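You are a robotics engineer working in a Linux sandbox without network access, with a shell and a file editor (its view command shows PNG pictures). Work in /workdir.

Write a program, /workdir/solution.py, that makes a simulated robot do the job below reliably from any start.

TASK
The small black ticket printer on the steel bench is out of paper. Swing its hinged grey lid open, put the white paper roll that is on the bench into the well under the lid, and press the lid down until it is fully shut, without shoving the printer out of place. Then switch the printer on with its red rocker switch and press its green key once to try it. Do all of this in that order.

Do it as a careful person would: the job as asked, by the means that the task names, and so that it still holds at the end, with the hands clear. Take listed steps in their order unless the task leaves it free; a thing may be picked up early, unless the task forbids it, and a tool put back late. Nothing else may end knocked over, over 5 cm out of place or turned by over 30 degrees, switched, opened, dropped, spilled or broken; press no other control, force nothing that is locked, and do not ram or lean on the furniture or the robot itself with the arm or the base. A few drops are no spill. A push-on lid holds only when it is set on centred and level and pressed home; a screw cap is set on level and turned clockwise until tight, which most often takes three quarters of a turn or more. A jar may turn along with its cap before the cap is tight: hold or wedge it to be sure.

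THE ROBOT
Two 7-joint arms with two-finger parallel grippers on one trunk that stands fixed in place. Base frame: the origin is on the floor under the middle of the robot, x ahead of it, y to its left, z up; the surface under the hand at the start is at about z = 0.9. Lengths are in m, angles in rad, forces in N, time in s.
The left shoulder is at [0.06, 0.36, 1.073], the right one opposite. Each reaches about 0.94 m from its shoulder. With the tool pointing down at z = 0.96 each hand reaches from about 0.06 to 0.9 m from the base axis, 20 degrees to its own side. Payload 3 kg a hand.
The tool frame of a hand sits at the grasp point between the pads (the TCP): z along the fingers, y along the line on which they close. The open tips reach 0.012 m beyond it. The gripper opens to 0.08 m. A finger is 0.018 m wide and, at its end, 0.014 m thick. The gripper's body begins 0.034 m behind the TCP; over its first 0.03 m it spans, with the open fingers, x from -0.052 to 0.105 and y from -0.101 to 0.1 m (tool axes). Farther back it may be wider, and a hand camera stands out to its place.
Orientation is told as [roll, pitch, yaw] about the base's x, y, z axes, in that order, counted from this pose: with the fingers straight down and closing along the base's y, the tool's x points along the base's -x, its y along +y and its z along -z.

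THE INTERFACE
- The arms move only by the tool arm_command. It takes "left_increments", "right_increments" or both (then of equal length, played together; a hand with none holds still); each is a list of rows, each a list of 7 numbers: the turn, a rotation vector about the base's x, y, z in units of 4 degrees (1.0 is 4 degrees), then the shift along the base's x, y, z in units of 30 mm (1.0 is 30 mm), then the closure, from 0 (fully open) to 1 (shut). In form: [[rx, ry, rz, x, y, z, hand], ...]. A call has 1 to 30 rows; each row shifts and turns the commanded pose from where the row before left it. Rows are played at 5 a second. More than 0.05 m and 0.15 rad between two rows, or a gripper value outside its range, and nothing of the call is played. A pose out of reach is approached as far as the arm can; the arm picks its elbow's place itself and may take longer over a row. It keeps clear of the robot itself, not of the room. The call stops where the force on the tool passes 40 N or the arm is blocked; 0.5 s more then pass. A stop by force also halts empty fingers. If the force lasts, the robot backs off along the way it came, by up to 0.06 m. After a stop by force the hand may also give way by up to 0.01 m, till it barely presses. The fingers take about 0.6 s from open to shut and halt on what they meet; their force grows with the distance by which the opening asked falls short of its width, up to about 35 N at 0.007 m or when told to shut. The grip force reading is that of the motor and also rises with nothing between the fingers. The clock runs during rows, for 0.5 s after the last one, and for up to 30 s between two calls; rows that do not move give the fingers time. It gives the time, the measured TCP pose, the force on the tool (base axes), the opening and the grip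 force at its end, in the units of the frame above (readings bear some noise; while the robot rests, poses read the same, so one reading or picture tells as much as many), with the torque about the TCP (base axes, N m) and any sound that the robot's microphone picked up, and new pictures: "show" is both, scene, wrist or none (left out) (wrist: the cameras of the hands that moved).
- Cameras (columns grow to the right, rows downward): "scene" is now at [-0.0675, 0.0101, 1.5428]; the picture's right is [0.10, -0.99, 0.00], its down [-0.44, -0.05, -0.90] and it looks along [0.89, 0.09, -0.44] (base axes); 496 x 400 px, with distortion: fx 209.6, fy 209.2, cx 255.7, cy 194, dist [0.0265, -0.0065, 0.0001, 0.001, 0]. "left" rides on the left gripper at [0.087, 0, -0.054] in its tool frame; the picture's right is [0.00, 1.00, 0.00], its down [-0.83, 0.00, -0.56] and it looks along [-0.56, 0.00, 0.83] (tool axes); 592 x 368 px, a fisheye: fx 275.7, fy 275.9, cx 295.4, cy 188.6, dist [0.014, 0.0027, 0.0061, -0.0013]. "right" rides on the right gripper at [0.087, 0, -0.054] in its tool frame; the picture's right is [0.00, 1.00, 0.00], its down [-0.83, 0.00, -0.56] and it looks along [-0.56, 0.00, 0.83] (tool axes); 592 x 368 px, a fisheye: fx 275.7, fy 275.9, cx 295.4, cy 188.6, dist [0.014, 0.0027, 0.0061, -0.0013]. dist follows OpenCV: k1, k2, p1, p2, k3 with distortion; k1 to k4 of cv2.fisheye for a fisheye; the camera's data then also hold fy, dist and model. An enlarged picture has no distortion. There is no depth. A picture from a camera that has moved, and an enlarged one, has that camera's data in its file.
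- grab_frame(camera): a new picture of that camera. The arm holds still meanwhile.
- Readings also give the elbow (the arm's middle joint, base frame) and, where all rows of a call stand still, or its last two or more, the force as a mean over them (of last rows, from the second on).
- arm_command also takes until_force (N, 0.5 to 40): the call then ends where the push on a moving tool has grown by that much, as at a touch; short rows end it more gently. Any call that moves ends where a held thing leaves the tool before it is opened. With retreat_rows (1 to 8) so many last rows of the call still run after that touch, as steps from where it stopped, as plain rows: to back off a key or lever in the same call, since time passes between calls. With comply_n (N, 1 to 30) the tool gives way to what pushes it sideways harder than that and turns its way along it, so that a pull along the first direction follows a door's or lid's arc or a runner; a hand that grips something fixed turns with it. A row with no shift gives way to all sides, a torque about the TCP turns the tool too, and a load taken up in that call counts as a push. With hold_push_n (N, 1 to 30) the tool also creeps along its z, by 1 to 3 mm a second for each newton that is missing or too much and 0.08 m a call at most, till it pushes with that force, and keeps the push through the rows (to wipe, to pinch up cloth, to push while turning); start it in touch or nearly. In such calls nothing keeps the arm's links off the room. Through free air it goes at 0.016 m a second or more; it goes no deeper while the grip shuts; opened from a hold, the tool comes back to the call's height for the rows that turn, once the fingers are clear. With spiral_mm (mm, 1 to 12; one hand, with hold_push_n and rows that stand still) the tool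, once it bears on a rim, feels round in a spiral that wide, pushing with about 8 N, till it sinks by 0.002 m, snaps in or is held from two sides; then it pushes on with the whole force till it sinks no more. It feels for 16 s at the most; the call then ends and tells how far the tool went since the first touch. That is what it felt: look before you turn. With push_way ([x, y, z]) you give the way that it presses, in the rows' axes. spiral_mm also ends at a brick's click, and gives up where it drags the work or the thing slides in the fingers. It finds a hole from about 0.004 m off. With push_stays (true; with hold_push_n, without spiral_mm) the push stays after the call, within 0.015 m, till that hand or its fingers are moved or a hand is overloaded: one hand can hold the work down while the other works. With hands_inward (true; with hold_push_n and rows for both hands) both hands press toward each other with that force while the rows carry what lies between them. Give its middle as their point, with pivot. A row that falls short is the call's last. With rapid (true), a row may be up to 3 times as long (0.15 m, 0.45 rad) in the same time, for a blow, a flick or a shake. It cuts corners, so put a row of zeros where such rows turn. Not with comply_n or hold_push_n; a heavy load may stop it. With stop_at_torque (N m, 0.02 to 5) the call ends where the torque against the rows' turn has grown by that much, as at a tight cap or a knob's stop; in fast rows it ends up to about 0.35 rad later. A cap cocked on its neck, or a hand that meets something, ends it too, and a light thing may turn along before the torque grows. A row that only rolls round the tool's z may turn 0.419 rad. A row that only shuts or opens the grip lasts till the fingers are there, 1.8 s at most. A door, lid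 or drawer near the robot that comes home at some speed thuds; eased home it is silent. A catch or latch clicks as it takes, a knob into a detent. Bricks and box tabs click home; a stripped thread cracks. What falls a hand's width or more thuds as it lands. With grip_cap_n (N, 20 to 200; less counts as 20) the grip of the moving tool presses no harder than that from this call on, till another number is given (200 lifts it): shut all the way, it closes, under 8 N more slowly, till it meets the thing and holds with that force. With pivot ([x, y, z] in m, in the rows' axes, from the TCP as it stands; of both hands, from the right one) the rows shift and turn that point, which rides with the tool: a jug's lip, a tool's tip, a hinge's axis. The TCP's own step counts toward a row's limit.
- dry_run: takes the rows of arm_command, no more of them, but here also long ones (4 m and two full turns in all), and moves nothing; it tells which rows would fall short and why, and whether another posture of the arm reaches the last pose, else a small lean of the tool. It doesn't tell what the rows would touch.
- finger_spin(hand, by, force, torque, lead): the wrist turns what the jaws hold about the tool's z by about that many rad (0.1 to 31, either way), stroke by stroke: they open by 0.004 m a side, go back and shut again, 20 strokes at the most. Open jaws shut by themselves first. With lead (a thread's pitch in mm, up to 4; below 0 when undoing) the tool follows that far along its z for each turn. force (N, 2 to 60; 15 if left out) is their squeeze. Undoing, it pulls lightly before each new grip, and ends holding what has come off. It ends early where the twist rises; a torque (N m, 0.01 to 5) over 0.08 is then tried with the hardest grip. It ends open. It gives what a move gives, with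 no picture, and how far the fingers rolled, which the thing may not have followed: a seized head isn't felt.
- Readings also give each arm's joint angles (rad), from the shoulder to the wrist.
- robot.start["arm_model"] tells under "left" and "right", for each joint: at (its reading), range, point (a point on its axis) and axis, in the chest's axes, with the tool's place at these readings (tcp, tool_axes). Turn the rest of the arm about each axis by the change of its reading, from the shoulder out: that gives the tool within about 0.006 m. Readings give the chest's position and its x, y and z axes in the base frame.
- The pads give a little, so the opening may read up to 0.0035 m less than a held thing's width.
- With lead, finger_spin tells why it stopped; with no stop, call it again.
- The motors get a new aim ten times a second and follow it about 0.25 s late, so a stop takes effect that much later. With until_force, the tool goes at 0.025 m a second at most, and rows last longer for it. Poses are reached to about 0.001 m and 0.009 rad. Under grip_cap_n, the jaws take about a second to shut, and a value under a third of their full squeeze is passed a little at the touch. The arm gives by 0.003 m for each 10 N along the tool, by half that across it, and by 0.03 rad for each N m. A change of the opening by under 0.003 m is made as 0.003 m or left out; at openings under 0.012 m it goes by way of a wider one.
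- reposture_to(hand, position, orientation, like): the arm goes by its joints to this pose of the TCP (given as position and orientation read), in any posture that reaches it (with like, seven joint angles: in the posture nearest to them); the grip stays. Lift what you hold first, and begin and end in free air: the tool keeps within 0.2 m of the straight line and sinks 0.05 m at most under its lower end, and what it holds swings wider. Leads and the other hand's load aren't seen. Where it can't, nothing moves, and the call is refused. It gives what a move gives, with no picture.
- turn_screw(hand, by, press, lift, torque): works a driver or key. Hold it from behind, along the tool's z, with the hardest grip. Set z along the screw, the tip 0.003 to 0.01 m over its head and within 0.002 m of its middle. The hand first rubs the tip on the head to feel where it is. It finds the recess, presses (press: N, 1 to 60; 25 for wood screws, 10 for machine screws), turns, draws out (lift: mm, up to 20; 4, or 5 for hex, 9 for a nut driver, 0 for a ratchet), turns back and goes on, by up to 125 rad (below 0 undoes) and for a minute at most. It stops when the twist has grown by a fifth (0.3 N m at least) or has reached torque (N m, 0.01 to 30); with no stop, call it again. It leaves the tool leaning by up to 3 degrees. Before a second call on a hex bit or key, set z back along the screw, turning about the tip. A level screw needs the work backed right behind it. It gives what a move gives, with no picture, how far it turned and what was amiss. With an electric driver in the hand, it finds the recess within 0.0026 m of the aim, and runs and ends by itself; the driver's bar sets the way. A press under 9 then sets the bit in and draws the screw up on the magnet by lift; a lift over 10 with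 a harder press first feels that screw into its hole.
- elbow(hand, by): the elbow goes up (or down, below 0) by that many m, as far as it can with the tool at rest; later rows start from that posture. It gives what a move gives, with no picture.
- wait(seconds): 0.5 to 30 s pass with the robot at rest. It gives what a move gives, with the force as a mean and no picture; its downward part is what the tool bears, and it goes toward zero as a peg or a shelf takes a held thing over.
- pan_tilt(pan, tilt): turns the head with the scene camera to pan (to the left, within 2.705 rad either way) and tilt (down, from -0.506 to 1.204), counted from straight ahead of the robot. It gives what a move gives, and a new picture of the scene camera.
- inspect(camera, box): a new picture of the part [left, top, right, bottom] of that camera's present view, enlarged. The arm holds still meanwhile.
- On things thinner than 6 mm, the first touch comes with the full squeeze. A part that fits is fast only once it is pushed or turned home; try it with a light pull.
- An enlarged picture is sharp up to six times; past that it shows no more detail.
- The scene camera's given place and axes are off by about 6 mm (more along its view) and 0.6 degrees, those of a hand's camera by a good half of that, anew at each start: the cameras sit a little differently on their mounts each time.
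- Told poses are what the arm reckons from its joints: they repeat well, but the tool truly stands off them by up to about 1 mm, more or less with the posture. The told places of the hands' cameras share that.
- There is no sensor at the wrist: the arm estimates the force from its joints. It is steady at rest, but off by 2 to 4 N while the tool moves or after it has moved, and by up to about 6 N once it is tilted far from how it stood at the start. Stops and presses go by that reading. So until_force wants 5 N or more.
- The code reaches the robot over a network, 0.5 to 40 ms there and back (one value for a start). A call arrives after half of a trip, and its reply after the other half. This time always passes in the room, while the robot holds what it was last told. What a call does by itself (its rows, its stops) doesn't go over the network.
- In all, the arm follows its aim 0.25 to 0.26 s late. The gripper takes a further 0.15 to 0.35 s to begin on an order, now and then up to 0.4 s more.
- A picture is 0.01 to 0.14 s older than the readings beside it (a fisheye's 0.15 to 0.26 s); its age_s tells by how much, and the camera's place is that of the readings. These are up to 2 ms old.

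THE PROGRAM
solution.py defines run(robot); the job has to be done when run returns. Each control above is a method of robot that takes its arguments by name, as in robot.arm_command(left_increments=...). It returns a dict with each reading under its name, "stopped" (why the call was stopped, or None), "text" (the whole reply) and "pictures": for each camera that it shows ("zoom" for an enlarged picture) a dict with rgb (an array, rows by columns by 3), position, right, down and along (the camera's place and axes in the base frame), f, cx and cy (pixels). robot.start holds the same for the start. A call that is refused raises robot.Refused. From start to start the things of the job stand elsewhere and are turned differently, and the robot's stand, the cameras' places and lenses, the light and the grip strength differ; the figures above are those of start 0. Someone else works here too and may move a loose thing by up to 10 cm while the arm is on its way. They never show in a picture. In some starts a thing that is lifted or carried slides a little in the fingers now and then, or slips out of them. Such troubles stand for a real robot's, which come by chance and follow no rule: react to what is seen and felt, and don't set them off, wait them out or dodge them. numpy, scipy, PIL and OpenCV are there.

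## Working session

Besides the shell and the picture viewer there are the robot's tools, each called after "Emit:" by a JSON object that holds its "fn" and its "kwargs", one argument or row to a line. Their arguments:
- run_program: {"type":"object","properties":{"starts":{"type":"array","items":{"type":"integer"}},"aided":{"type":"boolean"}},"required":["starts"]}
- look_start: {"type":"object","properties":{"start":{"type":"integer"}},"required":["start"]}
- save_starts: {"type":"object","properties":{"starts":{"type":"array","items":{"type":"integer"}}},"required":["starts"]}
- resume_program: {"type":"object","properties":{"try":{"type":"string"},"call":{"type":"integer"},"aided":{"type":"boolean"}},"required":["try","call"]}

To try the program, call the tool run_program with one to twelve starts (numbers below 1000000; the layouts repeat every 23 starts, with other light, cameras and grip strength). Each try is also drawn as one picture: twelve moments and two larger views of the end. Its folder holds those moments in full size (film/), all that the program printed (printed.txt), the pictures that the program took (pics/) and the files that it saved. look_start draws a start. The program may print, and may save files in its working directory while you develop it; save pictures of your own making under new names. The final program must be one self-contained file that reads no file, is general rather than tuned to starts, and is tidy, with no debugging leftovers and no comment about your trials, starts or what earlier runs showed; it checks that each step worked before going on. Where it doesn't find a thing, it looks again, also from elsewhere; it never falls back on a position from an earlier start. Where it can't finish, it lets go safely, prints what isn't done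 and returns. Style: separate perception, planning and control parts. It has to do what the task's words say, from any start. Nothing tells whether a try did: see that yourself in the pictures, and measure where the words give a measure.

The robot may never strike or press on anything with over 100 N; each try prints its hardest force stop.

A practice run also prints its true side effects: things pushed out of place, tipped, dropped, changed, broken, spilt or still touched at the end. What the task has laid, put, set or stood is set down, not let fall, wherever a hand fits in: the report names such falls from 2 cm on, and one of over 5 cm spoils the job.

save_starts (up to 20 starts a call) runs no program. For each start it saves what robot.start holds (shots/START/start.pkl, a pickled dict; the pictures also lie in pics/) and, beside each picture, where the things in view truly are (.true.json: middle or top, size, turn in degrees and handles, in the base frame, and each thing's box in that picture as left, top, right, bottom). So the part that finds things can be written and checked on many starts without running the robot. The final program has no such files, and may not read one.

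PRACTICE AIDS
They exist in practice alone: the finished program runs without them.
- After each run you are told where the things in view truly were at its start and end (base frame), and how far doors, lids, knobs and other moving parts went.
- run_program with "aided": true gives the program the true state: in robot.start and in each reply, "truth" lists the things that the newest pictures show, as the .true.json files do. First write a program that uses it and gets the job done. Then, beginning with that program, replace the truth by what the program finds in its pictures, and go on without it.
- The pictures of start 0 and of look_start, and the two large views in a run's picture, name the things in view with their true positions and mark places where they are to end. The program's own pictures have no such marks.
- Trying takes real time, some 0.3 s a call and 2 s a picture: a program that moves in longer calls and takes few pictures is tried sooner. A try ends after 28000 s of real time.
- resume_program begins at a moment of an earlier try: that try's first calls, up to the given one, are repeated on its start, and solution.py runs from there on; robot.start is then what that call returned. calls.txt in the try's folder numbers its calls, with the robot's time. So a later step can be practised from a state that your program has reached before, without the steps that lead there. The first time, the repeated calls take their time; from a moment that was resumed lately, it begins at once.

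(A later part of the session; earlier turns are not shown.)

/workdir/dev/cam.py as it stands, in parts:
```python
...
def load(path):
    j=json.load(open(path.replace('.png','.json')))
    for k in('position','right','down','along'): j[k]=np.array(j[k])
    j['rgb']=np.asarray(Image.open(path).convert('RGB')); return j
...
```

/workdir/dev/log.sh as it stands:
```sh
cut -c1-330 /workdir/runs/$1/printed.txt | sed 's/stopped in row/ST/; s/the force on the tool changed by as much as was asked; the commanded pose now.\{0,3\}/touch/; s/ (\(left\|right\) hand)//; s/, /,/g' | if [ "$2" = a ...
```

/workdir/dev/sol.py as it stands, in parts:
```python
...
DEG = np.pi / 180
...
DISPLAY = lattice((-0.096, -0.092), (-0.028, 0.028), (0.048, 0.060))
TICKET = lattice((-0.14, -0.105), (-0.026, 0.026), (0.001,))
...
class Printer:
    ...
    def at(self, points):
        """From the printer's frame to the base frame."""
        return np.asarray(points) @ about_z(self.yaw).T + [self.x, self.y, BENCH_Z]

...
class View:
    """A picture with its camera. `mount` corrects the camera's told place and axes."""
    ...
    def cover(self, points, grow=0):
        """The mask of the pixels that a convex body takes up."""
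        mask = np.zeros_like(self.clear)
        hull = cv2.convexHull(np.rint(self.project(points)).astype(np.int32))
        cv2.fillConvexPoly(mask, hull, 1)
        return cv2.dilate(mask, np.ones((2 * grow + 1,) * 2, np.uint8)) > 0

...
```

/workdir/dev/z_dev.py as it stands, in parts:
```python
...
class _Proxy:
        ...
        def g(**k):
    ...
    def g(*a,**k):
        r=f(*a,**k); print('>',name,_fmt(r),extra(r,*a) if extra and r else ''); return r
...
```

Emit:
{"fn": "run_program", "kwargs": {
  "starts": [7,19,22,12,2,6],
  "aided": true
}}

```text
start 7: the program ran to its end; ended at 167 s after 119 calls; force stops 0; side effects: none; picture: runs/016_start7/film.png
truly, at the start (base frame, m): printer lid middle [0.78, -0.11, 0.979], turned to -0.0 degrees (shut 0.0, open 100.0); ticket paper roll middle [0.954, 0.064, 0.93], turned 21.0 degrees; printer power switch middle [0.684, -0.075, 0.975], turned to 8.0 degrees (shut 8.0, open -8.0); green print key middle [0.684, -0.14, 0.974], slid to -0.0 (shut 0.0, open 0.004); measuring jug middle [0.57, 0.285, 0.972], turned -110.0 degrees; price checker switch middle [0.947, 0.255, 1.12], turned to -8.0 degrees (shut 8.0, open -8.0); ticket printer middle [0.747, -0.11, 0.937], turned -90.0 degrees; pine disinfectant bottle middle [0.695, 0.44, 0.934], turned 74.0 degrees
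truly, at the end (base frame, m): printer lid middle [0.781, -0.11, 0.979], turned to -0.0 degrees (shut 0.0, open 100.0); ticket paper roll middle [0.781, -0.111, 0.938], turned 179.0 degrees; printer power switch middle [0.685, -0.075, 0.975], turned to -8.0 degrees (shut 8.0, open -8.0); green print key middle [0.685, -0.14, 0.974], slid to -0.0 (shut 0.0, open 0.004); measuring jug middle [0.57, 0.285, 0.972], turned -110.0 degrees; pine disinfectant bottle middle [0.695, 0.44, 0.934], turned 74.0 degrees
truly, parts that move: printer lid turns from 0 (shut) to 100 (open) degrees: -0 at the start, -0 to 97 on the way, -0 at the end; printer power switch turns from 8 (shut) to -8 (open) degrees: 8 at the start, -8 to 8 on the way, -8 at the end; green print key slides from 0 (shut) to 4 (open) mm: -0 at the start, -0 to 4 on the way, -0 at the end; price checker switch turns from 8 (shut) to -8 (open) degrees: -8 at the start, -8 to -8 on the way, -8 at the end
t138 p[0.7499, -0.1091, 0.9951] o[0, -15, 0] F[-4, -2, 10] w0.0240 sw3 q[1.6, -0.2, 0.8, 0.5]  
  #92 arm r4 t140 p[0.7497, -0.1097, 1.0173] o[0, -15, 0] F[-1, 2, -1] w0.0240 sw3 q[1.6, -0.2, 0.8, 0.5]  
== end press [-0.0004, False]
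  #93 arm r1 t141 p[0.7497, -0.1096, 1.0173] o[0, -15, 0] F[-1, 2, -1] w0.0801 sw3 q[1.6, -0.2, 0.8, 0.5]  
  #95 arm r4 t143 p[0.7331, -0.1097, 1.1353] o[0, -10, 0] F[-1, 0, 0] w0.0801 sw3 q[1.4, -0.1, 1.2, 0.4]  
  #96 grab_frame right
> find_printer Printer(0.7460 -0.1080 yaw 0.6 lid 0) support 0.94
  #98 arm r5 t145 p[0.645, -0.1092, 1.0398] o[0, -15, 0] F[-1, 2, -1] w0.0801 sw2 q[2.0, -0.2, 0.7, 0.5]  
  #99 wai r0 t146 p[0.6451, -0.1093, 1.0398] o[0, -15, 0] F[-1, 2, -1] w0.0801 sw1 q[2.0, -0.2, 0.7, 0.5]  
  #100 grab_frame right
> lettering 0.1858 
== switch_on
== press [-0.055  0.035  0.078] 0.1745 0.0030 11
  #101 arm r1 t148 p[0.6451, -0.1093, 1.0398] o[0, -15, 0] F[-1, 2, -1] w0.0243 sw1 q[2.0, -0.2, 0.7, 0.5]  
  #103 arm r5 t150 p[0.6911, -0.0547, 1.008] o[0, 10, 1] F[-1, 1, 0] w0.0243 sw6 q[1.3, -0.0, 1.4, 0.5]  
  #104 arm r7 t152 p[0.6917, -0.0545, 0.9898] o[0, 10, 1] F[-3, 1, 7] w0.0245 sw6 q[1.3, -0.0, 1.4, 0.5]  heard: click TRUE sw=-8.0
  #105 arm r3 t153 p[0.6911, -0.0547, 1.0139] o[0, 10, 1] F[-1, 1, 0] w0.0243 sw6 q[1.2, -0.0, 1.4, 0.5]  
== end press [-0.0006, True]
  #107 arm r5 t154 p[0.6445, -0.1091, 1.0402] o[0, -15, 1] F[-1, 1, 0] w0.0243 sw1 q[2.0, -0.2, 0.7, 0.5]  
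  #108 wai r0 t156 p[0.6446, -0.109, 1.0399] o[0, -15, 1] F[-2, 1, 0] w0.0243 sw1 q[2.0, -0.2, 0.7, 0.5]  
  #109 grab_frame right
> lettering 0.8218 
== print_ticket
== press [-0.063  -0.03    0.0785] 0.0000 0.0080 15
  #111 arm r4 t158 p[0.6816, -0.1585, 1.0089] o[0, 0, 1] F[0, 1, 0] w0.0243 sw2 q[1.7, -0.0, 1.0, 0.3]  
  #112 arm r8 t160 p[0.684, -0.1571, 0.9862] o[0, 0, 0] F[-4, 0, 6] w0.0241 sw2 q[1.7, -0.0, 1.0, 0.3]  heard: click TRUE key=0.004
  #113 arm r4 t161 p[0.684, -0.1574, 1.0146] o[0, 0, 0] F[0, 1, -1] w0.0243 sw2 q[1.7, -0.0, 1.1, 0.3]   TRUE key=-0.0
== end press [-0.0034, True]
  #115 arm r4 t163 p[0.6463, -0.1084, 1.0405] o[0, -15, 0] F[0, 1, -2] w0.0243 sw1 q[2.0, -0.2, 0.7, 0.5]  
  #116 wai r0 t164 p[0.6464, -0.1084, 1.0404] o[0, -15, 0] F[0, 1, -2] w0.0243 sw1 q[2.0, -0.2, 0.7, 0.5]  
  #117 grab_frame right
> lettering 0.5722 
== withdraw
  #119 arm r11 t167 p[0.4507, -0.34, 1.2803] o[0, -1, 0] F[-1, 1, 0] w0.0243 sw4 q[2.0, -0.0, 1.6, 0.1]  
The roll is loaded, the printer is on, and it has printed a ticket.

start 19: the program ran to its end; ended at 205 s after 144 calls; force stops 0; side effects: none; picture: runs/016_start19/film.png
truly, at the start (base frame, m): printer lid middle [0.83, -0.16, 0.979], turned to -0.0 degrees (shut 0.0, open 100.0); ticket paper roll middle [0.969, 0.126, 0.93], turned -107.0 degrees; printer power switch middle [0.734, -0.125, 0.975], turned to 8.0 degrees (shut 8.0, open -8.0); green print key middle [0.734, -0.19, 0.974], slid to -0.0 (shut 0.0, open 0.004); measuring jug middle [0.62, 0.235, 0.972], turned -110.0 degrees; ticket printer middle [0.797, -0.16, 0.937], turned -90.0 degrees
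truly, at the end (base frame, m): printer lid middle [0.831, -0.16, 0.979], turned to -0.0 degrees (shut 0.0, open 100.0); ticket paper roll middle [0.837, -0.161, 0.938], turned -180.0 degrees; printer power switch middle [0.735, -0.125, 0.975], turned to -8.0 degrees (shut 8.0, open -8.0); green print key middle [0.734, -0.19, 0.974], slid to -0.0 (shut 0.0, open 0.004); measuring jug middle [0.62, 0.235, 0.972], turned -110.0 degrees; microfibre cloth middle [0.392, 0.513, 0.903], its own corners [[0.282, 0.627, 0.903], [0.276, 0.41, 0.904], [0.496, 0.403, 0.903], [0.501, 0.621, 0.904]], 100% lying open; pine disinfectant bottle middle [0.745, 0.389, 0.934], turned 74.0 degrees
truly, parts that move: printer lid turns from 0 (shut) to 100 (open) degrees: -0 at the start, -0 to 97.5 on the way, -0 at the end; printer power switch turns from 8 (shut) to -8 (open) degrees: 8 at the start, -8 to 8 on the way, -8 at the end; green print key slides from 0 (shut) to 4 (open) mm: -0 at the start, -0 to 4 on the way, -0 at the end; price checker switch turns from 8 (shut) to -8 (open) degrees: -8 at the start, -8 to -8 on the way, -8 at the end
, -0.1607, 0.9952] o[0, -15, 0] F[-3, -2, 12] w0.0237 sw25 q[1.4, -0.6, 0.9, 0.6]  
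  #117 arm r4 t178 p[0.7986, -0.16, 1.0178] o[0, -15, 0] F[0, 1, 2] w0.0239 sw25 q[1.4, -0.6, 1.0, 0.6]  
== end press [-0.0003, False]
  #118 arm r1 t179 p[0.7986, -0.16, 1.0178] o[0, -15, 0] F[0, 1, 2] w0.0800 sw25 q[1.4, -0.6, 1.0, 0.6]  
  #120 arm r4 t181 p[0.7811, -0.1604, 1.1349] o[0, -10, 0] F[2, 0, 2] w0.0800 sw25 q[1.2, -0.5, 1.3, 0.5]  
  #121 grab_frame right
> find_printer Printer(0.7949 -0.1593 yaw -0.1 lid 0) support 0.95
  #123 arm r5 t183 p[0.6941, -0.1588, 1.0397] o[0, -15, 0] F[1, -1, 2] w0.0800 sw15 q[1.9, -0.5, 0.8, 0.6]  
  #124 wai r0 t184 p[0.6942, -0.1587, 1.0395] o[0, -15, 0] F[1, -1, 2] w0.0800 sw15 q[1.9, -0.5, 0.8, 0.6]  
  #125 grab_frame right
> lettering 0.4077 
== switch_on
== press [-0.055  0.035  0.078] 0.1745 0.0030 11
  #126 arm r1 t186 p[0.6942, -0.1587, 1.0395] o[0, -15, 0] F[1, -1, 2] w0.0239 sw15 q[1.9, -0.5, 0.8, 0.6]  
  #128 arm r5 t188 p[0.7415, -0.1048, 1.0088] o[0, 10, 0] F[0, 0, 2] w0.0239 sw31 q[1.0, -0.4, 1.5, 0.5]  
  #129 arm r7 t190 p[0.7422, -0.1047, 0.9897] o[0, 10, 0] F[3, 1, 6] w0.0240 sw30 q[1.0, -0.4, 1.5, 0.5]  heard: click TRUE sw=-8.0
  #130 arm r3 t191 p[0.7411, -0.1045, 1.0141] o[0, 10, 0] F[1, 0, 0] w0.0239 sw30 q[1.0, -0.4, 1.6, 0.5]  
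== end press [-0.0007, True]
  #132 arm r5 t192 p[0.6944, -0.1587, 1.0402] o[0, -15, 0] F[0, 0, 0] w0.0239 sw15 q[1.9, -0.5, 0.8, 0.6]  
  #133 wai r0 t194 p[0.6945, -0.1589, 1.0401] o[0, -15, 0] F[0, 0, 0] w0.0239 sw16 q[1.9, -0.5, 0.8, 0.6]  
  #134 grab_frame right
> lettering 0.8282 
== print_ticket
== press [-0.063  -0.03    0.0785] 0.0000 0.0080 15
  #136 arm r4 t196 p[0.7309, -0.208, 1.0091] o[0, 0, 0] F[0, 0, 2] w0.0239 sw23 q[1.5, -0.4, 1.2, 0.5]  
  #137 arm r9 t198 p[0.7315, -0.2077, 0.9861] o[0, 0, 0] F[-1, -2, 12] w0.0238 sw23 q[1.6, -0.4, 1.1, 0.5]  heard: click TRUE key=0.004
  #138 arm r4 t199 p[0.7309, -0.2083, 1.0142] o[0, 0, 0] F[2, 0, 0] w0.0239 sw24 q[1.5, -0.4, 1.2, 0.5]   TRUE key=-0.0
== end press [-0.0034, True]
  #140 arm r4 t201 p[0.6938, -0.1587, 1.0401] o[0, -15, 0] F[0, 1, 1] w0.0239 sw16 q[1.9, -0.5, 0.8, 0.6]  
  #141 wai r0 t202 p[0.6939, -0.1589, 1.0398] o[0, -15, 0] F[0, 1, 1] w0.0239 sw16 q[1.9, -0.5, 0.8, 0.6]  
  #142 grab_frame right
> lettering 0.6012 
== withdraw
  #144 arm r11 t205 p[0.4492, -0.3395, 1.2798] o[0, 0, 0] F[-1, 0, 2] w0.0239 sw-22 q[2.0, 0.2, 1.6, -0.2]  
The roll is loaded, the printer is on, and it has printed a ticket.

start 22: the program ran to its end; ended at 145 s after 107 calls; force stops 0; side effects: none; picture: runs/016_start22/film.png
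truly, at the start (base frame, m): printer lid middle [0.78, -0.11, 0.979], turned to -0.0 degrees (shut 0.0, open 100.0); ticket paper roll middle [0.926, 0.078, 0.93], turned -51.0 degrees; printer power switch middle [0.684, -0.075, 0.975], turned to 8.0 degrees (shut 8.0, open -8.0); green print key middle [0.684, -0.14, 0.974], slid to -0.0 (shut 0.0, open 0.004); measuring jug middle [0.57, 0.285, 0.972], turned -110.0 degrees
truly, at the end (base frame, m): printer lid middle [0.781, -0.111, 0.979], turned to -0.0 degrees (shut 0.0, open 100.0); ticket paper roll middle [0.785, -0.112, 0.938], turned -1.0 degrees; printer power switch middle [0.685, -0.076, 0.975], turned to -8.0 degrees (shut 8.0, open -8.0); green print key middle [0.685, -0.141, 0.974], slid to -0.0 (shut 0.0, open 0.004); measuring jug middle [0.57, 0.285, 0.972], turned -110.0 degrees; pine disinfectant bottle middle [0.695, 0.439, 0.934], turned 74.0 degrees
truly, parts that move: printer lid turns from 0 (shut) to 100 (open) degrees: -0 at the start, -0 to 97 on the way, -0 at the end; printer power switch turns from 8 (shut) to -8 (open) degrees: 8 at the start, -8 to 8 on the way, -8 at the end; green print key slides from 0 (shut) to 4 (open) mm: -0 at the start, -0 to 4 on the way, -0 at the end; price checker switch turns from 8 (shut) to -8 (open) degrees: -8 at the start, -8 to -8 on the way, -8 at the end
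r8 t117 p[0.7513, -0.1131, 0.9951] o[0, -15, -1] F[-4, -1, 12] w0.0241 sw3 q[1.6, -0.2, 0.8, 0.5]  
  #80 arm r4 t118 p[0.751, -0.1128, 1.0177] o[0, -15, -1] F[0, 0, 0] w0.0243 sw3 q[1.6, -0.2, 0.8, 0.5]  
== end press [-0.0004, False]
  #81 arm r1 t120 p[0.751, -0.1128, 1.0177] o[0, -15, -1] F[0, 0, 0] w0.0800 sw3 q[1.6, -0.2, 0.8, 0.5]  
  #83 arm r4 t121 p[0.7337, -0.1131, 1.1351] o[0, -10, -1] F[-1, -1, 0] w0.0800 sw3 q[1.4, -0.1, 1.2, 0.4]  
  #84 grab_frame right
> find_printer Printer(0.7471 -0.1121 yaw -1.0 lid 0) support 0.92
  #86 arm r5 t123 p[0.6459, -0.111, 1.0397] o[0, -15, -1] F[0, -1, 0] w0.0800 sw2 q[2.0, -0.2, 0.7, 0.6]  
  #87 wai r0 t125 p[0.6459, -0.111, 1.0397] o[0, -15, -1] F[0, 0, 0] w0.0800 sw2 q[2.0, -0.2, 0.7, 0.6]  
  #88 grab_frame right
> lettering 0.2507 
== switch_on
== press [-0.055  0.035  0.078] 0.1745 0.0030 11
  #89 arm r1 t126 p[0.6459, -0.1111, 1.0397] o[0, -15, -1] F[1, -1, 0] w0.0239 sw2 q[2.0, -0.2, 0.7, 0.6]  
  #91 arm r5 t128 p[0.6942, -0.0574, 1.0088] o[0, 10, -1] F[0, 0, 1] w0.0239 sw6 q[1.2, -0.0, 1.4, 0.5]  
  #92 arm r7 t130 p[0.695, -0.0578, 0.9892] o[0, 10, -1] F[1, 0, 7] w0.0239 sw6 q[1.3, -0.0, 1.4, 0.5]  heard: click TRUE sw=-8.0
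  #93 arm r3 t131 p[0.6938, -0.0578, 1.0137] o[0, 10, -1] F[1, -1, -1] w0.0239 sw6 q[1.2, -0.0, 1.4, 0.5]  
== end press [-0.0012, True]
  #95 arm r5 t132 p[0.646, -0.1113, 1.0398] o[0, -15, -1] F[0, 1, 1] w0.0239 sw2 q[2.0, -0.2, 0.7, 0.6]  
  #96 wai r0 t134 p[0.646, -0.1111, 1.0395] o[0, -15, -1] F[0, 1, 1] w0.0239 sw1 q[2.0, -0.2, 0.7, 0.6]  
  #97 grab_frame right
> lettering 0.8285 
== print_ticket
== press [-0.063  -0.03    0.0785] 0.0000 0.0080 15
  #99 arm r4 t136 p[0.6821, -0.1613, 1.0092] o[0, 0, -1] F[0, 0, 1] w0.0239 sw2 q[1.7, -0.0, 1.0, 0.4]  
  #100 arm r9 t138 p[0.6821, -0.161, 0.9858] o[0, 0, -1] F[-3, -2, 11] w0.0238 sw2 q[1.8, -0.0, 1.0, 0.4]  heard: click TRUE key=0.004
  #101 arm r4 t139 p[0.6817, -0.1611, 1.0147] o[0, 0, -1] F[0, 0, -1] w0.0239 sw2 q[1.7, -0.0, 1.1, 0.4]   TRUE key=-0.0
== end press [-0.0037, True]
  #103 arm r4 t141 p[0.6458, -0.1109, 1.0395] o[0, -15, -1] F[0, 0, 1] w0.0239 sw1 q[2.0, -0.2, 0.7, 0.6]  
  #104 wai r0 t142 p[0.6459, -0.1112, 1.0394] o[0, -15, -1] F[0, 0, 1] w0.0239 sw1 q[2.0, -0.2, 0.7, 0.6]  
  #105 grab_frame right
> lettering 0.5869 
== withdraw
  #107 arm r11 t145 p[0.4493, -0.3412, 1.2797] o[0, 0, 0] F[0, 0, -1] w0.0239 sw4 q[2.0, -0.0, 1.6, 0.1]  
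The roll is loaded, the printer is on, and it has printed a ticket.

start 12: the program ran to its end; ended at 147 s after 107 calls; force stops 0; side effects: none; picture: runs/016_start12/film.png
truly, at the start (base frame, m): printer lid middle [0.78, -0.11, 0.979], turned to -0.0 degrees (shut 0.0, open 100.0); ticket paper roll middle [0.828, 0.21, 0.93], turned -26.0 degrees; printer power switch middle [0.684, -0.075, 0.975], turned to 8.0 degrees (shut 8.0, open -8.0); green print key middle [0.684, -0.14, 0.974], slid to -0.0 (shut 0.0, open 0.004); measuring jug middle [0.57, 0.285, 0.972], turned -110.0 degrees; ticket printer middle [0.747, -0.11, 0.937], turned -90.0 degrees
truly, at the end (base frame, m): printer lid middle [0.781, -0.11, 0.979], turned to -0.0 degrees (shut 0.0, open 100.0); ticket paper roll middle [0.782, -0.11, 0.938], turned 0.0 degrees; printer power switch middle [0.685, -0.075, 0.975], turned to -8.0 degrees (shut 8.0, open -8.0); green print key middle [0.685, -0.14, 0.974], slid to -0.0 (shut 0.0, open 0.004); measuring jug middle [0.57, 0.285, 0.972], turned -110.0 degrees; pine disinfectant bottle middle [0.695, 0.439, 0.934], turned 74.0 degrees
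truly, parts that move: printer lid turns from 0 (shut) to 100 (open) degrees: -0 at the start, -0 to 97.7 on the way, -0 at the end; printer power switch turns from 8 (shut) to -8 (open) degrees: 8 at the start, -8 to 8 on the way, -8 at the end; green print key slides from 0 (shut) to 4 (open) mm: -0 at the start, -0 to 3.5 on the way, -0 at the end; price checker switch turns from 8 (shut) to -8 (open) degrees: -8 at the start, -8 to -8 on the way, -8 at the end
, 0.5]  
== end press [0.0012, False]
  #81 arm r1 t122 p[0.752, -0.1092, 1.0174] o[0, -15, 0] F[0, -1, 0] w0.0798 sw5 q[1.6, -0.2, 0.8, 0.5]  
  #83 arm r4 t123 p[0.7347, -0.1094, 1.1347] o[0, -10, 0] F[0, -2, 3] w0.0798 sw5 q[1.4, -0.2, 1.2, 0.4]  
  #84 grab_frame right
> find_printer Printer(0.7467 -0.1093 yaw 0.4 lid 0) support 0.94
  #86 arm r5 t125 p[0.6469, -0.1096, 1.0402] o[0, -15, 0] F[1, 0, 1] w0.0798 sw2 q[2.0, -0.2, 0.7, 0.6]  
  #87 wai r0 t126 p[0.6471, -0.1096, 1.04] o[0, -15, 0] F[1, 0, 1] w0.0798 sw2 q[2.0, -0.2, 0.7, 0.6]  
  #88 grab_frame right
> lettering 0.3061 
== switch_on
== press [-0.055  0.035  0.078] 0.1745 0.0030 11
  #89 arm r1 t128 p[0.6471, -0.1096, 1.0401] o[0, -15, 0] F[1, 0, 1] w0.0235 sw2 q[2.0, -0.2, 0.7, 0.6]  
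  #91 arm r5 t130 p[0.6933, -0.056, 1.0083] o[0, 10, 0] F[2, -1, 0] w0.0235 sw8 q[1.2, -0.1, 1.4, 0.5]  
  #92 arm r7 t132 p[0.694, -0.056, 0.9907] o[0, 10, 0] F[2, 1, 3] w0.0235 sw8 q[1.3, -0.1, 1.4, 0.5] stopped in row 7 (right hand): the force on the tool changed by as much as was asked; the commanded pose now l heard: click TRUE sw=-8.0
  #93 arm r3 t133 p[0.6933, -0.0555, 1.0137] o[0, 10, 0] F[2, 2, -1] w0.0235 sw9 q[1.2, -0.1, 1.4, 0.5]  
== end press [0.0003, True]
  #95 arm r5 t134 p[0.6468, -0.1096, 1.0401] o[0, -15, 0] F[-1, 0, 2] w0.0235 sw2 q[2.0, -0.2, 0.7, 0.6]  
  #96 wai r0 t136 p[0.6469, -0.1094, 1.0398] o[0, -15, 0] F[-1, 0, 2] w0.0235 sw2 q[2.0, -0.2, 0.7, 0.6]  
  #97 grab_frame right
> lettering 0.8143 
== print_ticket
== press [-0.063  -0.03    0.0785] 0.0000 0.0080 15
  #99 arm r4 t138 p[0.6841, -0.1587, 1.009] o[0, 0, 1] F[2, 1, 0] w0.0235 sw4 q[1.7, -0.1, 1.1, 0.3]  
  #100 arm r9 t140 p[0.6843, -0.1588, 0.9881] o[0, 0, 1] F[2, 0, 3] w0.0235 sw4 q[1.7, -0.1, 1.0, 0.3] stopped in row 9 (right hand): the force on the tool changed by as much as was asked; the commanded pose now l heard: click TRUE key=0.0035
  #101 arm r3 t141 p[0.684, -0.1581, 1.0134] o[0, 0, 0] F[1, 1, 0] w0.0235 sw4 q[1.7, -0.1, 1.1, 0.4]   TRUE key=-0.0
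== end press [-0.0014, True]
  #103 arm r4 t143 p[0.6469, -0.1085, 1.039] o[0, -15, 0] F[2, -2, 0] w0.0235 sw2 q[2.0, -0.2, 0.7, 0.6]  
  #104 wai r0 t144 p[0.6467, -0.1089, 1.0391] o[0, -15, 0] F[2, -2, 0] w0.0235 sw2 q[2.0, -0.2, 0.7, 0.6]  
  #105 grab_frame right
> lettering 0.6779 
== withdraw
  #107 arm r11 t147 p[0.4496, -0.339, 1.279] o[0, 0, 0] F[2, -1, 0] w0.0235 sw1 q[2.0, -0.0, 1.6, 0.1]  
The roll is loaded, the printer is on, and it has printed a ticket.

start 2: the program ran to its end; ended at 145 s after 105 calls; force stops 0; side effects: none; picture: runs/016_start2/film.png
truly, at the start (base frame, m): printer lid middle [0.78, -0.11, 0.979], turned to -0.0 degrees (shut 0.0, open 100.0); ticket paper roll middle [0.654, 0.125, 0.93], turned -17.0 degrees; printer roll well top [0.785, -0.11, 0.911], turned -90.0 degrees; printer power switch middle [0.684, -0.075, 0.975], turned to 8.0 degrees (shut 8.0, open -8.0); green print key middle [0.684, -0.14, 0.974], slid to -0.0 (shut 0.0, open 0.004); measuring jug middle [0.57, 0.285, 0.972], turned -110.0 degrees; ticket printer middle [0.747, -0.11, 0.937], turned -90.0 degrees
truly, at the end (base frame, m): printer lid middle [0.782, -0.111, 0.979], turned to -0.0 degrees (shut 0.0, open 100.0); ticket paper roll middle [0.792, -0.111, 0.938], turned 179.0 degrees; printer power switch middle [0.686, -0.075, 0.975], turned to -8.0 degrees (shut 8.0, open -8.0); green print key middle [0.685, -0.14, 0.974], slid to -0.0 (shut 0.0, open 0.004); measuring jug middle [0.57, 0.285, 0.972], turned -110.0 degrees; pine disinfectant bottle middle [0.695, 0.44, 0.934], turned 74.0 degrees
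truly, parts that move: printer lid turns from 0 (shut) to 100 (open) degrees: -0 at the start, -0 to 98.7 on the way, -0 at the end; printer power switch turns from 8 (shut) to -8 (open) degrees: 8 at the start, -8 to 8 on the way, -8 at the end; green print key slides from 0 (shut) to 4 (open) mm: -0 at the start, -0 to 4 on the way, -0 at the end; price checker switch turns from 8 (shut) to -8 (open) degrees: -8 at the start, -8 to -8 on the way, -8 at the end
8 t117 p[0.7548, -0.113, 0.9952] o[0, -15, 0] F[-2, -2, 13] w0.0239 sw-8 q[1.6, 0.1, 0.8, 0.3]  
  #78 arm r4 t118 p[0.7547, -0.1131, 1.0172] o[0, -15, 0] F[0, 0, 0] w0.0239 sw-8 q[1.6, 0.1, 0.8, 0.3]  
== end press [-0.0003, False]
  #79 arm r1 t120 p[0.7548, -0.1131, 1.0171] o[0, -15, 0] F[0, 0, 0] w0.0796 sw-8 q[1.6, 0.1, 0.8, 0.3]  
  #81 arm r4 t121 p[0.7375, -0.1132, 1.1349] o[0, -10, 0] F[-1, 1, 1] w0.0796 sw-7 q[1.4, 0.1, 1.2, 0.3]  
  #82 grab_frame right
> find_printer Printer(0.7498 -0.1118 yaw -0.7 lid 0) support 0.95
  #84 arm r5 t123 p[0.6492, -0.1121, 1.0396] o[0, -15, -1] F[1, 0, 0] w0.0796 sw-3 q[2.0, -0.1, 0.7, 0.5]  
  #85 wai r0 t124 p[0.6494, -0.112, 1.0396] o[0, -15, -1] F[1, 0, 1] w0.0796 sw-3 q[2.0, -0.1, 0.7, 0.5]  
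  #86 grab_frame right
> lettering 0.2921 
== switch_on
== press [-0.055  0.035  0.078] 0.1745 0.0030 11
  #87 arm r1 t126 p[0.6494, -0.1121, 1.0396] o[0, -15, -1] F[1, 0, 1] w0.0237 sw-3 q[2.0, -0.1, 0.7, 0.5]  
  #89 arm r5 t128 p[0.6973, -0.0584, 1.0078] o[0, 10, -1] F[1, 1, 0] w0.0237 sw-9 q[1.2, 0.2, 1.4, 0.3]  
  #90 arm r7 t130 p[0.6979, -0.0585, 0.989] o[0, 10, -1] F[2, -1, 7] w0.0237 sw-9 q[1.3, 0.2, 1.4, 0.3]  heard: click TRUE sw=-8.0
  #91 arm r3 t131 p[0.6973, -0.0583, 1.0135] o[0, 10, -1] F[1, 0, 0] w0.0237 sw-9 q[1.2, 0.2, 1.4, 0.3]  
== end press [-0.0014, True]
  #93 arm r5 t132 p[0.6497, -0.1122, 1.0395] o[0, -15, -1] F[1, -1, 0] w0.0237 sw-4 q[2.0, -0.1, 0.7, 0.5]  
  #94 wai r0 t134 p[0.6498, -0.1122, 1.0395] o[0, -15, -1] F[1, -1, 0] w0.0237 sw-4 q[2.0, -0.1, 0.7, 0.5]  
  #95 grab_frame right
> lettering 0.8229 
== print_ticket
== press [-0.063  -0.03    0.0785] 0.0000 0.0080 15
  #97 arm r4 t136 p[0.6856, -0.1617, 1.0089] o[0, 0, -1] F[0, 0, 0] w0.0237 sw-7 q[1.7, 0.1, 1.1, 0.2]  
  #98 arm r9 t138 p[0.6861, -0.1615, 0.9862] o[0, 0, 0] F[-2, -2, 9] w0.0235 sw-7 q[1.7, 0.2, 1.0, 0.2]  heard: click TRUE key=0.004
  #99 arm r4 t139 p[0.6857, -0.1614, 1.0143] o[0, 0, -1] F[0, 0, 0] w0.0237 sw-7 q[1.7, 0.1, 1.1, 0.2]   TRUE key=-0.0
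== end press [-0.0033, True]
  #101 arm r4 t141 p[0.6497, -0.1124, 1.0395] o[0, -15, -1] F[0, 0, 0] w0.0237 sw-4 q[2.0, -0.1, 0.7, 0.5]  
  #102 wai r0 t142 p[0.6498, -0.1125, 1.0395] o[0, -15, -1] F[0, 0, 0] w0.0237 sw-4 q[2.0, -0.1, 0.7, 0.5]  
  #103 grab_frame right
> lettering 0.5675 
== withdraw
  #105 arm r11 t145 p[0.4493, -0.3416, 1.2796] o[0, 0, 0] F[0, 0, 1] w0.0237 sw21 q[2.0, -0.2, 1.6, 0.3]  
The roll is loaded, the printer is on, and it has printed a ticket.

start 6: the program ran to its end; ended at 150 s after 107 calls; force stops 0; side effects: none; picture: runs/016_start6/film.png
truly, at the start (base frame, m): printer lid middle [0.78, -0.11, 0.979], turned to -0.0 degrees (shut 0.0, open 100.0); ticket paper roll middle [0.882, 0.065, 0.93], turned -31.0 degrees; printer power switch middle [0.684, -0.075, 0.975], turned to 8.0 degrees (shut 8.0, open -8.0); green print key middle [0.684, -0.14, 0.974], slid to -0.0 (shut 0.0, open 0.004); measuring jug middle [0.57, 0.285, 0.972], turned -110.0 degrees; price checker switch middle [0.947, 0.255, 1.12], turned to -8.0 degrees (shut 8.0, open -8.0); pine disinfectant bottle middle [0.695, 0.44, 0.934], turned 74.0 degrees; ticket printer middle [0.747, -0.11, 0.937], turned -90.0 degrees
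truly, at the end (base frame, m): printer lid middle [0.781, -0.11, 0.979], turned to -0.0 degrees (shut 0.0, open 100.0); ticket paper roll middle [0.787, -0.112, 0.938], turned 0.0 degrees; printer power switch middle [0.685, -0.075, 0.975], turned to -8.0 degrees (shut 8.0, open -8.0); green print key middle [0.685, -0.14, 0.974], slid to -0.0 (shut 0.0, open 0.004); measuring jug middle [0.57, 0.285, 0.972], turned -110.0 degrees; pine disinfectant bottle middle [0.695, 0.44, 0.934], turned 74.0 degrees
truly, parts that move: printer lid turns from 0 (shut) to 100 (open) degrees: -0 at the start, -0 to 97.4 on the way, -0 at the end; printer power switch turns from 8 (shut) to -8 (open) degrees: 8 at the start, -8 to 8 on the way, -8 at the end; green print key slides from 0 (shut) to 4 (open) mm: -0 at the start, -0 to 4 on the way, -0 at the end; price checker switch turns from 8 (shut) to -8 (open) degrees: -8 at the start, -8 to -8 on the way, -8 at the end
(right hand): the force on the tool changed by as much as was asked; the commanded pose now l 
  #80 arm r3 t122 p[0.7526, -0.1101, 1.018] o[0, -15, 0] F[0, 0, 1] w0.0242 sw6 q[1.6, -0.3, 0.8, 0.5]  
== end press [-0.0003, False]
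  #81 arm r1 t124 p[0.7526, -0.1101, 1.018] o[0, -15, 0] F[0, 0, 1] w0.0798 sw6 q[1.6, -0.3, 0.8, 0.5]  
  #83 arm r4 t125 p[0.7355, -0.1104, 1.135] o[0, -10, -1] F[-2, -1, 1] w0.0798 sw6 q[1.3, -0.2, 1.2, 0.4]  
  #84 grab_frame right
> find_printer Printer(0.7475 -0.1103 yaw -0.5 lid 0) support 0.94
  #86 arm r5 t127 p[0.6483, -0.1094, 1.0402] o[0, -15, -1] F[0, -2, 0] w0.0798 sw3 q[2.0, -0.2, 0.8, 0.6]  
  #87 wai r0 t129 p[0.6484, -0.1094, 1.0401] o[0, -15, -1] F[0, -2, 0] w0.0798 sw3 q[2.0, -0.2, 0.8, 0.6]  
  #88 grab_frame right
> lettering 0.2534 
== switch_on
== press [-0.055  0.035  0.078] 0.1745 0.0030 11
  #89 arm r1 t130 p[0.648, -0.1095, 1.0399] o[0, -15, -1] F[0, -1, 1] w0.0238 sw3 q[2.0, -0.2, 0.8, 0.6]  
  #91 arm r5 t132 p[0.6958, -0.0557, 1.0087] o[0, 10, 0] F[-1, -1, 0] w0.0238 sw10 q[1.2, -0.1, 1.4, 0.5]  
  #92 arm r7 t134 p[0.6963, -0.0557, 0.9889] o[0, 10, -1] F[1, 1, 6] w0.0236 sw10 q[1.3, -0.1, 1.4, 0.5]  heard: click TRUE sw=-8.0
  #93 arm r3 t135 p[0.6959, -0.0561, 1.014] o[0, 10, -1] F[0, 0, -1] w0.0238 sw10 q[1.2, -0.1, 1.4, 0.5]  
== end press [-0.0016, True]
  #95 arm r5 t137 p[0.6477, -0.1102, 1.0402] o[0, -15, -1] F[0, -1, 0] w0.0238 sw3 q[2.0, -0.2, 0.8, 0.6]  
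  #96 wai r0 t138 p[0.6478, -0.11, 1.04] o[0, -15, -1] F[-1, -1, 0] w0.0238 sw3 q[2.0, -0.2, 0.8, 0.6]  
  #97 grab_frame right
> lettering 0.8162 
== print_ticket
== press [-0.063  -0.03    0.0785] 0.0000 0.0080 15
  #99 arm r4 t140 p[0.6842, -0.1597, 1.0089] o[0, 0, 0] F[-1, -1, 1] w0.0238 sw5 q[1.7, -0.1, 1.1, 0.4]  
  #100 arm r9 t142 p[0.6849, -0.1589, 0.9861] o[0, 0, 0] F[-3, -3, 9] w0.0236 sw5 q[1.7, -0.1, 1.0, 0.4]  heard: click TRUE key=0.004
  #101 arm r4 t144 p[0.6842, -0.159, 1.0142] o[0, 0, 0] F[-1, -1, -1] w0.0238 sw5 q[1.7, -0.1, 1.1, 0.4]   TRUE key=-0.0
== end press [-0.0034, True]
  #103 arm r4 t145 p[0.6482, -0.1097, 1.0401] o[0, -15, -1] F[0, -2, 1] w0.0238 sw3 q[2.0, -0.2, 0.8, 0.6]  
  #104 wai r0 t147 p[0.6481, -0.1095, 1.0402] o[0, -15, -1] F[0, -2, 1] w0.0238 sw3 q[2.0, -0.2, 0.8, 0.6]  
  #105 grab_frame right
> lettering 0.5762 
== withdraw
  #107 arm r11 t150 p[0.4507, -0.3409, 1.28] o[0, 0, 0] F[-1, -1, -1] w0.0238 sw1 q[2.0, -0.0, 1.6, 0.1]  
The roll is loaded, the printer is on, and it has printed a ticket.
```

```bash
cd /workdir && bash dev/log.sh 016_start19 | head -75 | cut -c1-230; grep -h "outline" runs/016_*/printed.txt | tr '\n' ' '
```

```text
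 TRUE lid=-0.0 roll=([0.969,0.126,0.93],-107.0,0) sw=8.0 key=-0.0 jug=([0.62,0.235,0.972],-110.0,0) prn=([0.797,-0.16,0.937],-90.0,0)
== survey
> find_printer Printer(0.7974 -0.1632 yaw 0.1 lid 0) support 0.84
> find_roll Roll(0.9738 0.1245 standing floor 0.900) score 1.20
> map_bench Bench(1.04 -0.39 0.69) 
== ready_roll
> plan_grasp Grasp(left drag [0.924,0.137,0.948] [-32,0,76] open 0.080) 
== take_roll Grasp(left drag [0.924,0.137,0.948] [-32,0,76] open 0.080)
> find_roll Roll(0.9691 0.1270 standing floor 0.900) score 1.23
> plan_grasp Grasp(left drag [0.919,0.14,0.95] [-30,0,76] open 0.080) 
> outline 1.00
  #12 arm l8 t17 p[0.9189,0.1394,0.9518] o[-30,0,76] F[2,0,1] w0.0800 sw-7 q[0.8,0.1,0.7,1.5] ST 7: touch  TRUE roll=([0.97,0.126,0.93],-107.0,0)
== move_roll Grasp(left drag [0.919,0.139,0.95] [-30,0,76] open 0.080)
  #14 arm l21 t23 p[0.8942,0.0477,0.9505] o[-32,0,70] F[3,1,5] w0.0800 sw-6 q[0.8,0.1,0.6,1.5]   TRUE roll=([0.944,0.03,0.93],-111.0,0)
  #15 arm l6 t24 p[0.8689,0.0576,1.0162] o[-31,0,70] F[1,1,1] w0.0800 sw-6 q[1.1,0.1,0.6,1.5]   TRUE roll=([0.943,0.031,0.93],-111.0,0)
> find_roll Roll(0.9469 0.0317 standing floor 0.900) score 1.22
> plan_grasp Grasp(left drag [0.899,0.05,0.947] [-33,0,70] open 0.080) 
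== take_roll Grasp(left drag [0.899,0.05,0.947] [-33,0,70] open 0.080)
> find_roll Roll(0.9469 0.0317 standing floor 0.900) score 1.23
> plan_grasp Grasp(left drag [0.899,0.05,0.947] [-33,0,70] open 0.080) 
> outline 1.00
  #24 arm l8 t32 p[0.8987,0.0507,0.9498] o[-33,0,70] F[2,0,2] w0.0800 sw-6 q[0.8,0.1,0.6,1.5] ST 7: touch  TRUE roll=([0.944,0.03,0.93],-111.0,0)
== move_roll Grasp(left drag [0.899,0.051,0.948] [-33,0,70] open 0.080)
  #26 arm l21 t38 p[0.8499,-0.0311,0.9529] o[-28,0,64] F[3,1,6] w0.0800 sw-5 q[0.9,0.1,0.7,1.5]   TRUE roll=([0.894,-0.056,0.93],-116.0,0)
  #27 arm l6 t40 p[0.8283,-0.0197,1.0194] o[-28,0,64] F[2,-1,0] w0.0800 sw-5 q[1.1,0.1,0.7,1.5]   TRUE roll=([0.893,-0.056,0.93],-116.0,0)
> find_roll Roll(0.8971 -0.0549 standing floor 0.900) score 1.09
> plan_grasp Grasp(left drag [0.856,-0.034,0.949] [31,0,-116] open 0.080) 
== take_roll Grasp(left drag [0.856,-0.034,0.949] [31,0,-116] open 0.080)
> find_roll Roll(0.8931 -0.0538 standing floor 0.900) score 1.21
> plan_grasp Grasp(left drag [0.857,-0.036,0.948] [32,0,-116] open 0.080) 
> outline 1.00
  #37 arm l8 t55 p[0.8591,-0.0361,0.9501] o[33,0,-116] F[2,1,3] w0.0800 sw21 q[0.8,-0.4,0.6,-1.4] ST 7: touch  TRUE roll=([0.894,-0.056,0.93],-116.0,0)
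  #38 arm l2 t56 p[0.8584,-0.0361,0.9499] o[33,0,-116] F[1,0,5] w0.0800 sw21 q[0.9,-0.4,0.6,-1.4]   TRUE roll=([0.893,-0.057,0.93],-116.0,0)
== move_roll Grasp(left drag [0.859,-0.036,0.948] [33,0,-116] open 0.080)
  #39 arm l25 t61 p[0.7612,-0.0087,0.9664] o[10,0,-118] F[2,-1,4] w0.0800 sw18 q[1.2,-0.3,1.0,-1.4]   TRUE roll=([0.798,-0.031,0.93],-119.0,0)
  #40 arm l6 t63 p[0.7531,-0.0048,1.0375] o[10,0,-117] F[1,-2,0] w0.0800 sw17 q[1.1,-0.3,1.1,-1.4]   TRUE roll=([0.798,-0.03,0.93],-119.0,0)
> find_roll Roll(0.7973 -0.0302 standing floor 0.900) score 1.21
> plan_grasp Grasp(right lay [0.795,-0.028,0.945] [0,-41,-35] open 0.080) 
== take_roll Grasp(right lay [0.795,-0.028,0.945] [0,-41,-35] open 0.080)
> find_roll Roll(0.7946 -0.0283 standing floor 0.900) score 1.23
> plan_grasp Grasp(right lay [0.792,-0.026,0.945] [0,-41,-40] open 0.080) 
> outline 1.00
  #51 arm r1 t78 p[0.7929,-0.0265,0.945] o[0,-41,-40] F[-1,2,2] w0.0527 sw7 q[1.2,-0.9,1.0,1.7]   TRUE roll=([0.798,-0.031,0.93],-119.0,0)
== move_roll Grasp(right lay [0.792,-0.026,0.945] [0,-41,-40] open 0.080)
  #52 arm r4 t79 p[0.7924,-0.0264,0.9746] o[0,-41,-40] F[-1,0,0] w0.0527 sw7 q[1.2,-0.9,1.1,1.7]   TRUE roll=([0.797,-0.031,0.96],-119.0,0)
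  #54 arm r16 t83 p[0.5799,-0.0542,0.9523] o[0,49,-90] F[3,-1,0] w0.0527 sw18 q[2.2,0.9,0.6,1.1]   TRUE roll=([0.58,-0.04,0.946],-180.0,90)
== set_down right [ 0.58001721 -0.05499999  0.93        0.
  #55 arm r9 t85 p[0.5802,-0.0538,0.9324] o[0,49,-90] F[2,0,0] w0.0527 sw20 q[2.2,0.9,0.5,1.1] ST 7: touch TRUE roll=([0.58,-0.039,0.926],-180.0,90)
> find_roll Roll(0.5795 -0.0377 lying 90 floor 0.900) score 1.03
> plan_grasp Grasp(right load [0.577,-0.038,0.947] [0,-8,0] open 0.080) 
== open_lid
> find_printer Printer(0.7949 -0.1594 yaw -0.2 lid 0) support 0.94
== swing_lid [[ 0.7729417  -0.15935839  0.99424024  0.]
  #67 arm r17 t104 p[0.8084,-0.1596,1.0714] o[0,-32,0] F[-2,-2,-1] w0.0439 sw20 q[1.6,-0.8,0.7,0.7]   TRUE lid=39.6
  #68 arm r17 t108 p[0.8834,-0.1591,1.1066] o[0,-32,0] F[-1,1,2] w0.0438 sw28 q[1.0,-0.7,0.9,0.6]   TRUE lid=78.3
  #69 arm r1 t109 p[0.8833,-0.1591,1.1066] o[0,-32,0] F[1,2,0] w0.0658 sw27 q[1.0,-0.7,0.9,0.6]   TRUE lid=78.4
  #74 arm r24 t118 p[0.8937,-0.1602,1.0762] o[0,-35,0] F[1,1,0] w0.0000 sw26 q[1.1,-0.8,0.8,0.6]   TRUE lid=96.8
> find_printer Printer(0.7962 -0.1597 yaw -0.2 lid 93) support 1.00
== load_roll
> plan_grasp Grasp(right load [0.577,-0.038,0.947] [0,-8,0] open 0.080) 
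== take_roll Grasp(right load [0.577,-0.038,0.947] [0,-8,0] open 0.080)
> find_roll Roll(0.5779 -0.0388 lying 90 floor 0.900) score 1.00
> plan_grasp Grasp(right load [0.575,-0.039,0.947] [0,-8,0] open 0.080) 
> outline 1.00
  #87 arm r1 t132 p[0.5757,-0.0395,0.9475] o[0,-8,0] F[-1,2,1] w0.0596 sw17 q[2.0,-0.5,0.8,0.9]   TRUE roll=([0.581,-0.04,0.926],-180.0,90)
== put_in_well Grasp(right load [0.575,-0.039,0.947] [0,-8,0] open 0.080)
  #88 arm r4 t134 p[0.5752,-0.0393,0.977] o[0,-8,0] F[1,-1,-1] w0.0596 sw15 q[2.0,-0.5,0.8,0.9]   TRUE roll=([0.58,-0.039,0.956],-180.0,90)
  #90 arm r7 t136 p[0.7901,-0.0354,1.0375] o[0,-13,0] F[0,1,-2] w0.0597 sw29 q[1.0,-0.6,1.2,0.7]   TRUE roll=([0.797,-0.036,1.017],180.0,90)
  #91 arm r15 t140 p[0.8316,-0.1603,0.9757] o[0,-8,0] F[0,2,-1] w0.0597 sw31 q[1.0,-0.6,1.2,0.5]   TRUE roll=([0.837,-0.16,0.955],-180.0,90)
== set_down right [ 0.83137327 -0.15977484  0.95780536  0.
  #92 arm r8 t141 p[0.8322,-0.1605,0.9586] o[0,-8,0] F[0,0,0] w0.0597 sw30 q[1.0,-0.6,1.2,0.5] ST 6: touch TRUE roll=([0.838,-0.161,0.938],-180.0,90)
  #93 arm r1 t142 p[0.8321,-0.16,0.9592] o[0,-8,0] F[0,3,3] w0.0653 sw30 q[1.0,-0.6,1.2,0.5]   TRUE lid=97.5 roll=([0.838,-0.162,0.937],-180.0,90)
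== search_roll
> find_printer Printer(0.7962 -0.1594 yaw -0.1 lid 95) support 1.00
> find_roll Roll(0.8350 -0.1612 lying 91 floor 0.911) score 0.97
> outline 0.95 > outline 1.00 > outline 1.00 > outline 1.00 > outline 1.00 > outline 1.00 > outline 1.00 > outline 0.97 > outline 1.00 > outline 0.98 > outline 1.00 > outline 0.88 > outline 1.00 > outline 1.00 > outline 0.92 > outline 1.00 
```

```bash
cd /workdir/dev && cat > t_front.py <<'EOF'
import sys,glob,re; sys.path.insert(0,'/workdir/dev')
from sol import *; from cam import load; from ov import *
import pickle,os
def meas(v,c):
    m=v.cover(c)&(v.clear>0); g=v.rgb[...,1]
    d,l=np.percentile(g[m],(7,90))
    return '%.2f|%3.0f|%.3f'%((l-d)/(l+d+20),l-d,np.abs(g-cv2.GaussianBlur(g,(0,0),4))[m].mean()/(g[m].mean()+10))
for d in sorted(glob.glob('/workdir/runs/016_*')):
    pics=[p for p in sorted(glob.glob(d+'/pics/*.png')) if not os.path.basename(p).startswith('000') and p.endswith(('left.png','right.png'))]
    ks=sorted(glob.glob(d+'/look_*.pkl'))
    m=re.findall(r'find_printer Printer\((\S+) (\S+) yaw (\S+)',open(d+'/printed.txt').read())[-1]; P=Printer(float(m[0]),float(m[1]),float(m[2])*DEG)
    V=[View(load(p),pickle.load(open(k,'rb'))['mount']) for p,k in list(zip(pics,ks))[-3:]]
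    print(d[-8:],'display off/on',meas(V[0],P.at(DISPLAY)),meas(V[1],P.at(DISPLAY)),' ticket no/yes',meas(V[1],P.at(TICKET)),meas(V[2],P.at(TICKET)))
EOF
python t_front.py
```

```text
_start12 display off/on 0.31| 10|0.215 0.81|213|0.478  ticket no/yes 0.31| 30|0.017 0.68|158|0.213
_start19 display off/on 0.41| 15|0.225 0.83|214|0.486  ticket no/yes 0.29| 29|0.016 0.60|141|0.202
6_start2 display off/on 0.29|  9|0.171 0.82|167|0.452  ticket no/yes 0.35| 25|0.023 0.57|119|0.178
_start22 display off/on 0.25|  7|0.217 0.83|190|0.457  ticket no/yes 0.31| 25|0.028 0.59|128|0.185
6_start6 display off/on 0.25|  8|0.192 0.82|204|0.453  ticket no/yes 0.35| 32|0.018 0.57|150|0.181
6_start7 display off/on 0.19|  5|0.156 0.82|179|0.436  ticket no/yes 0.33| 23|0.018 0.57|122|0.178
```

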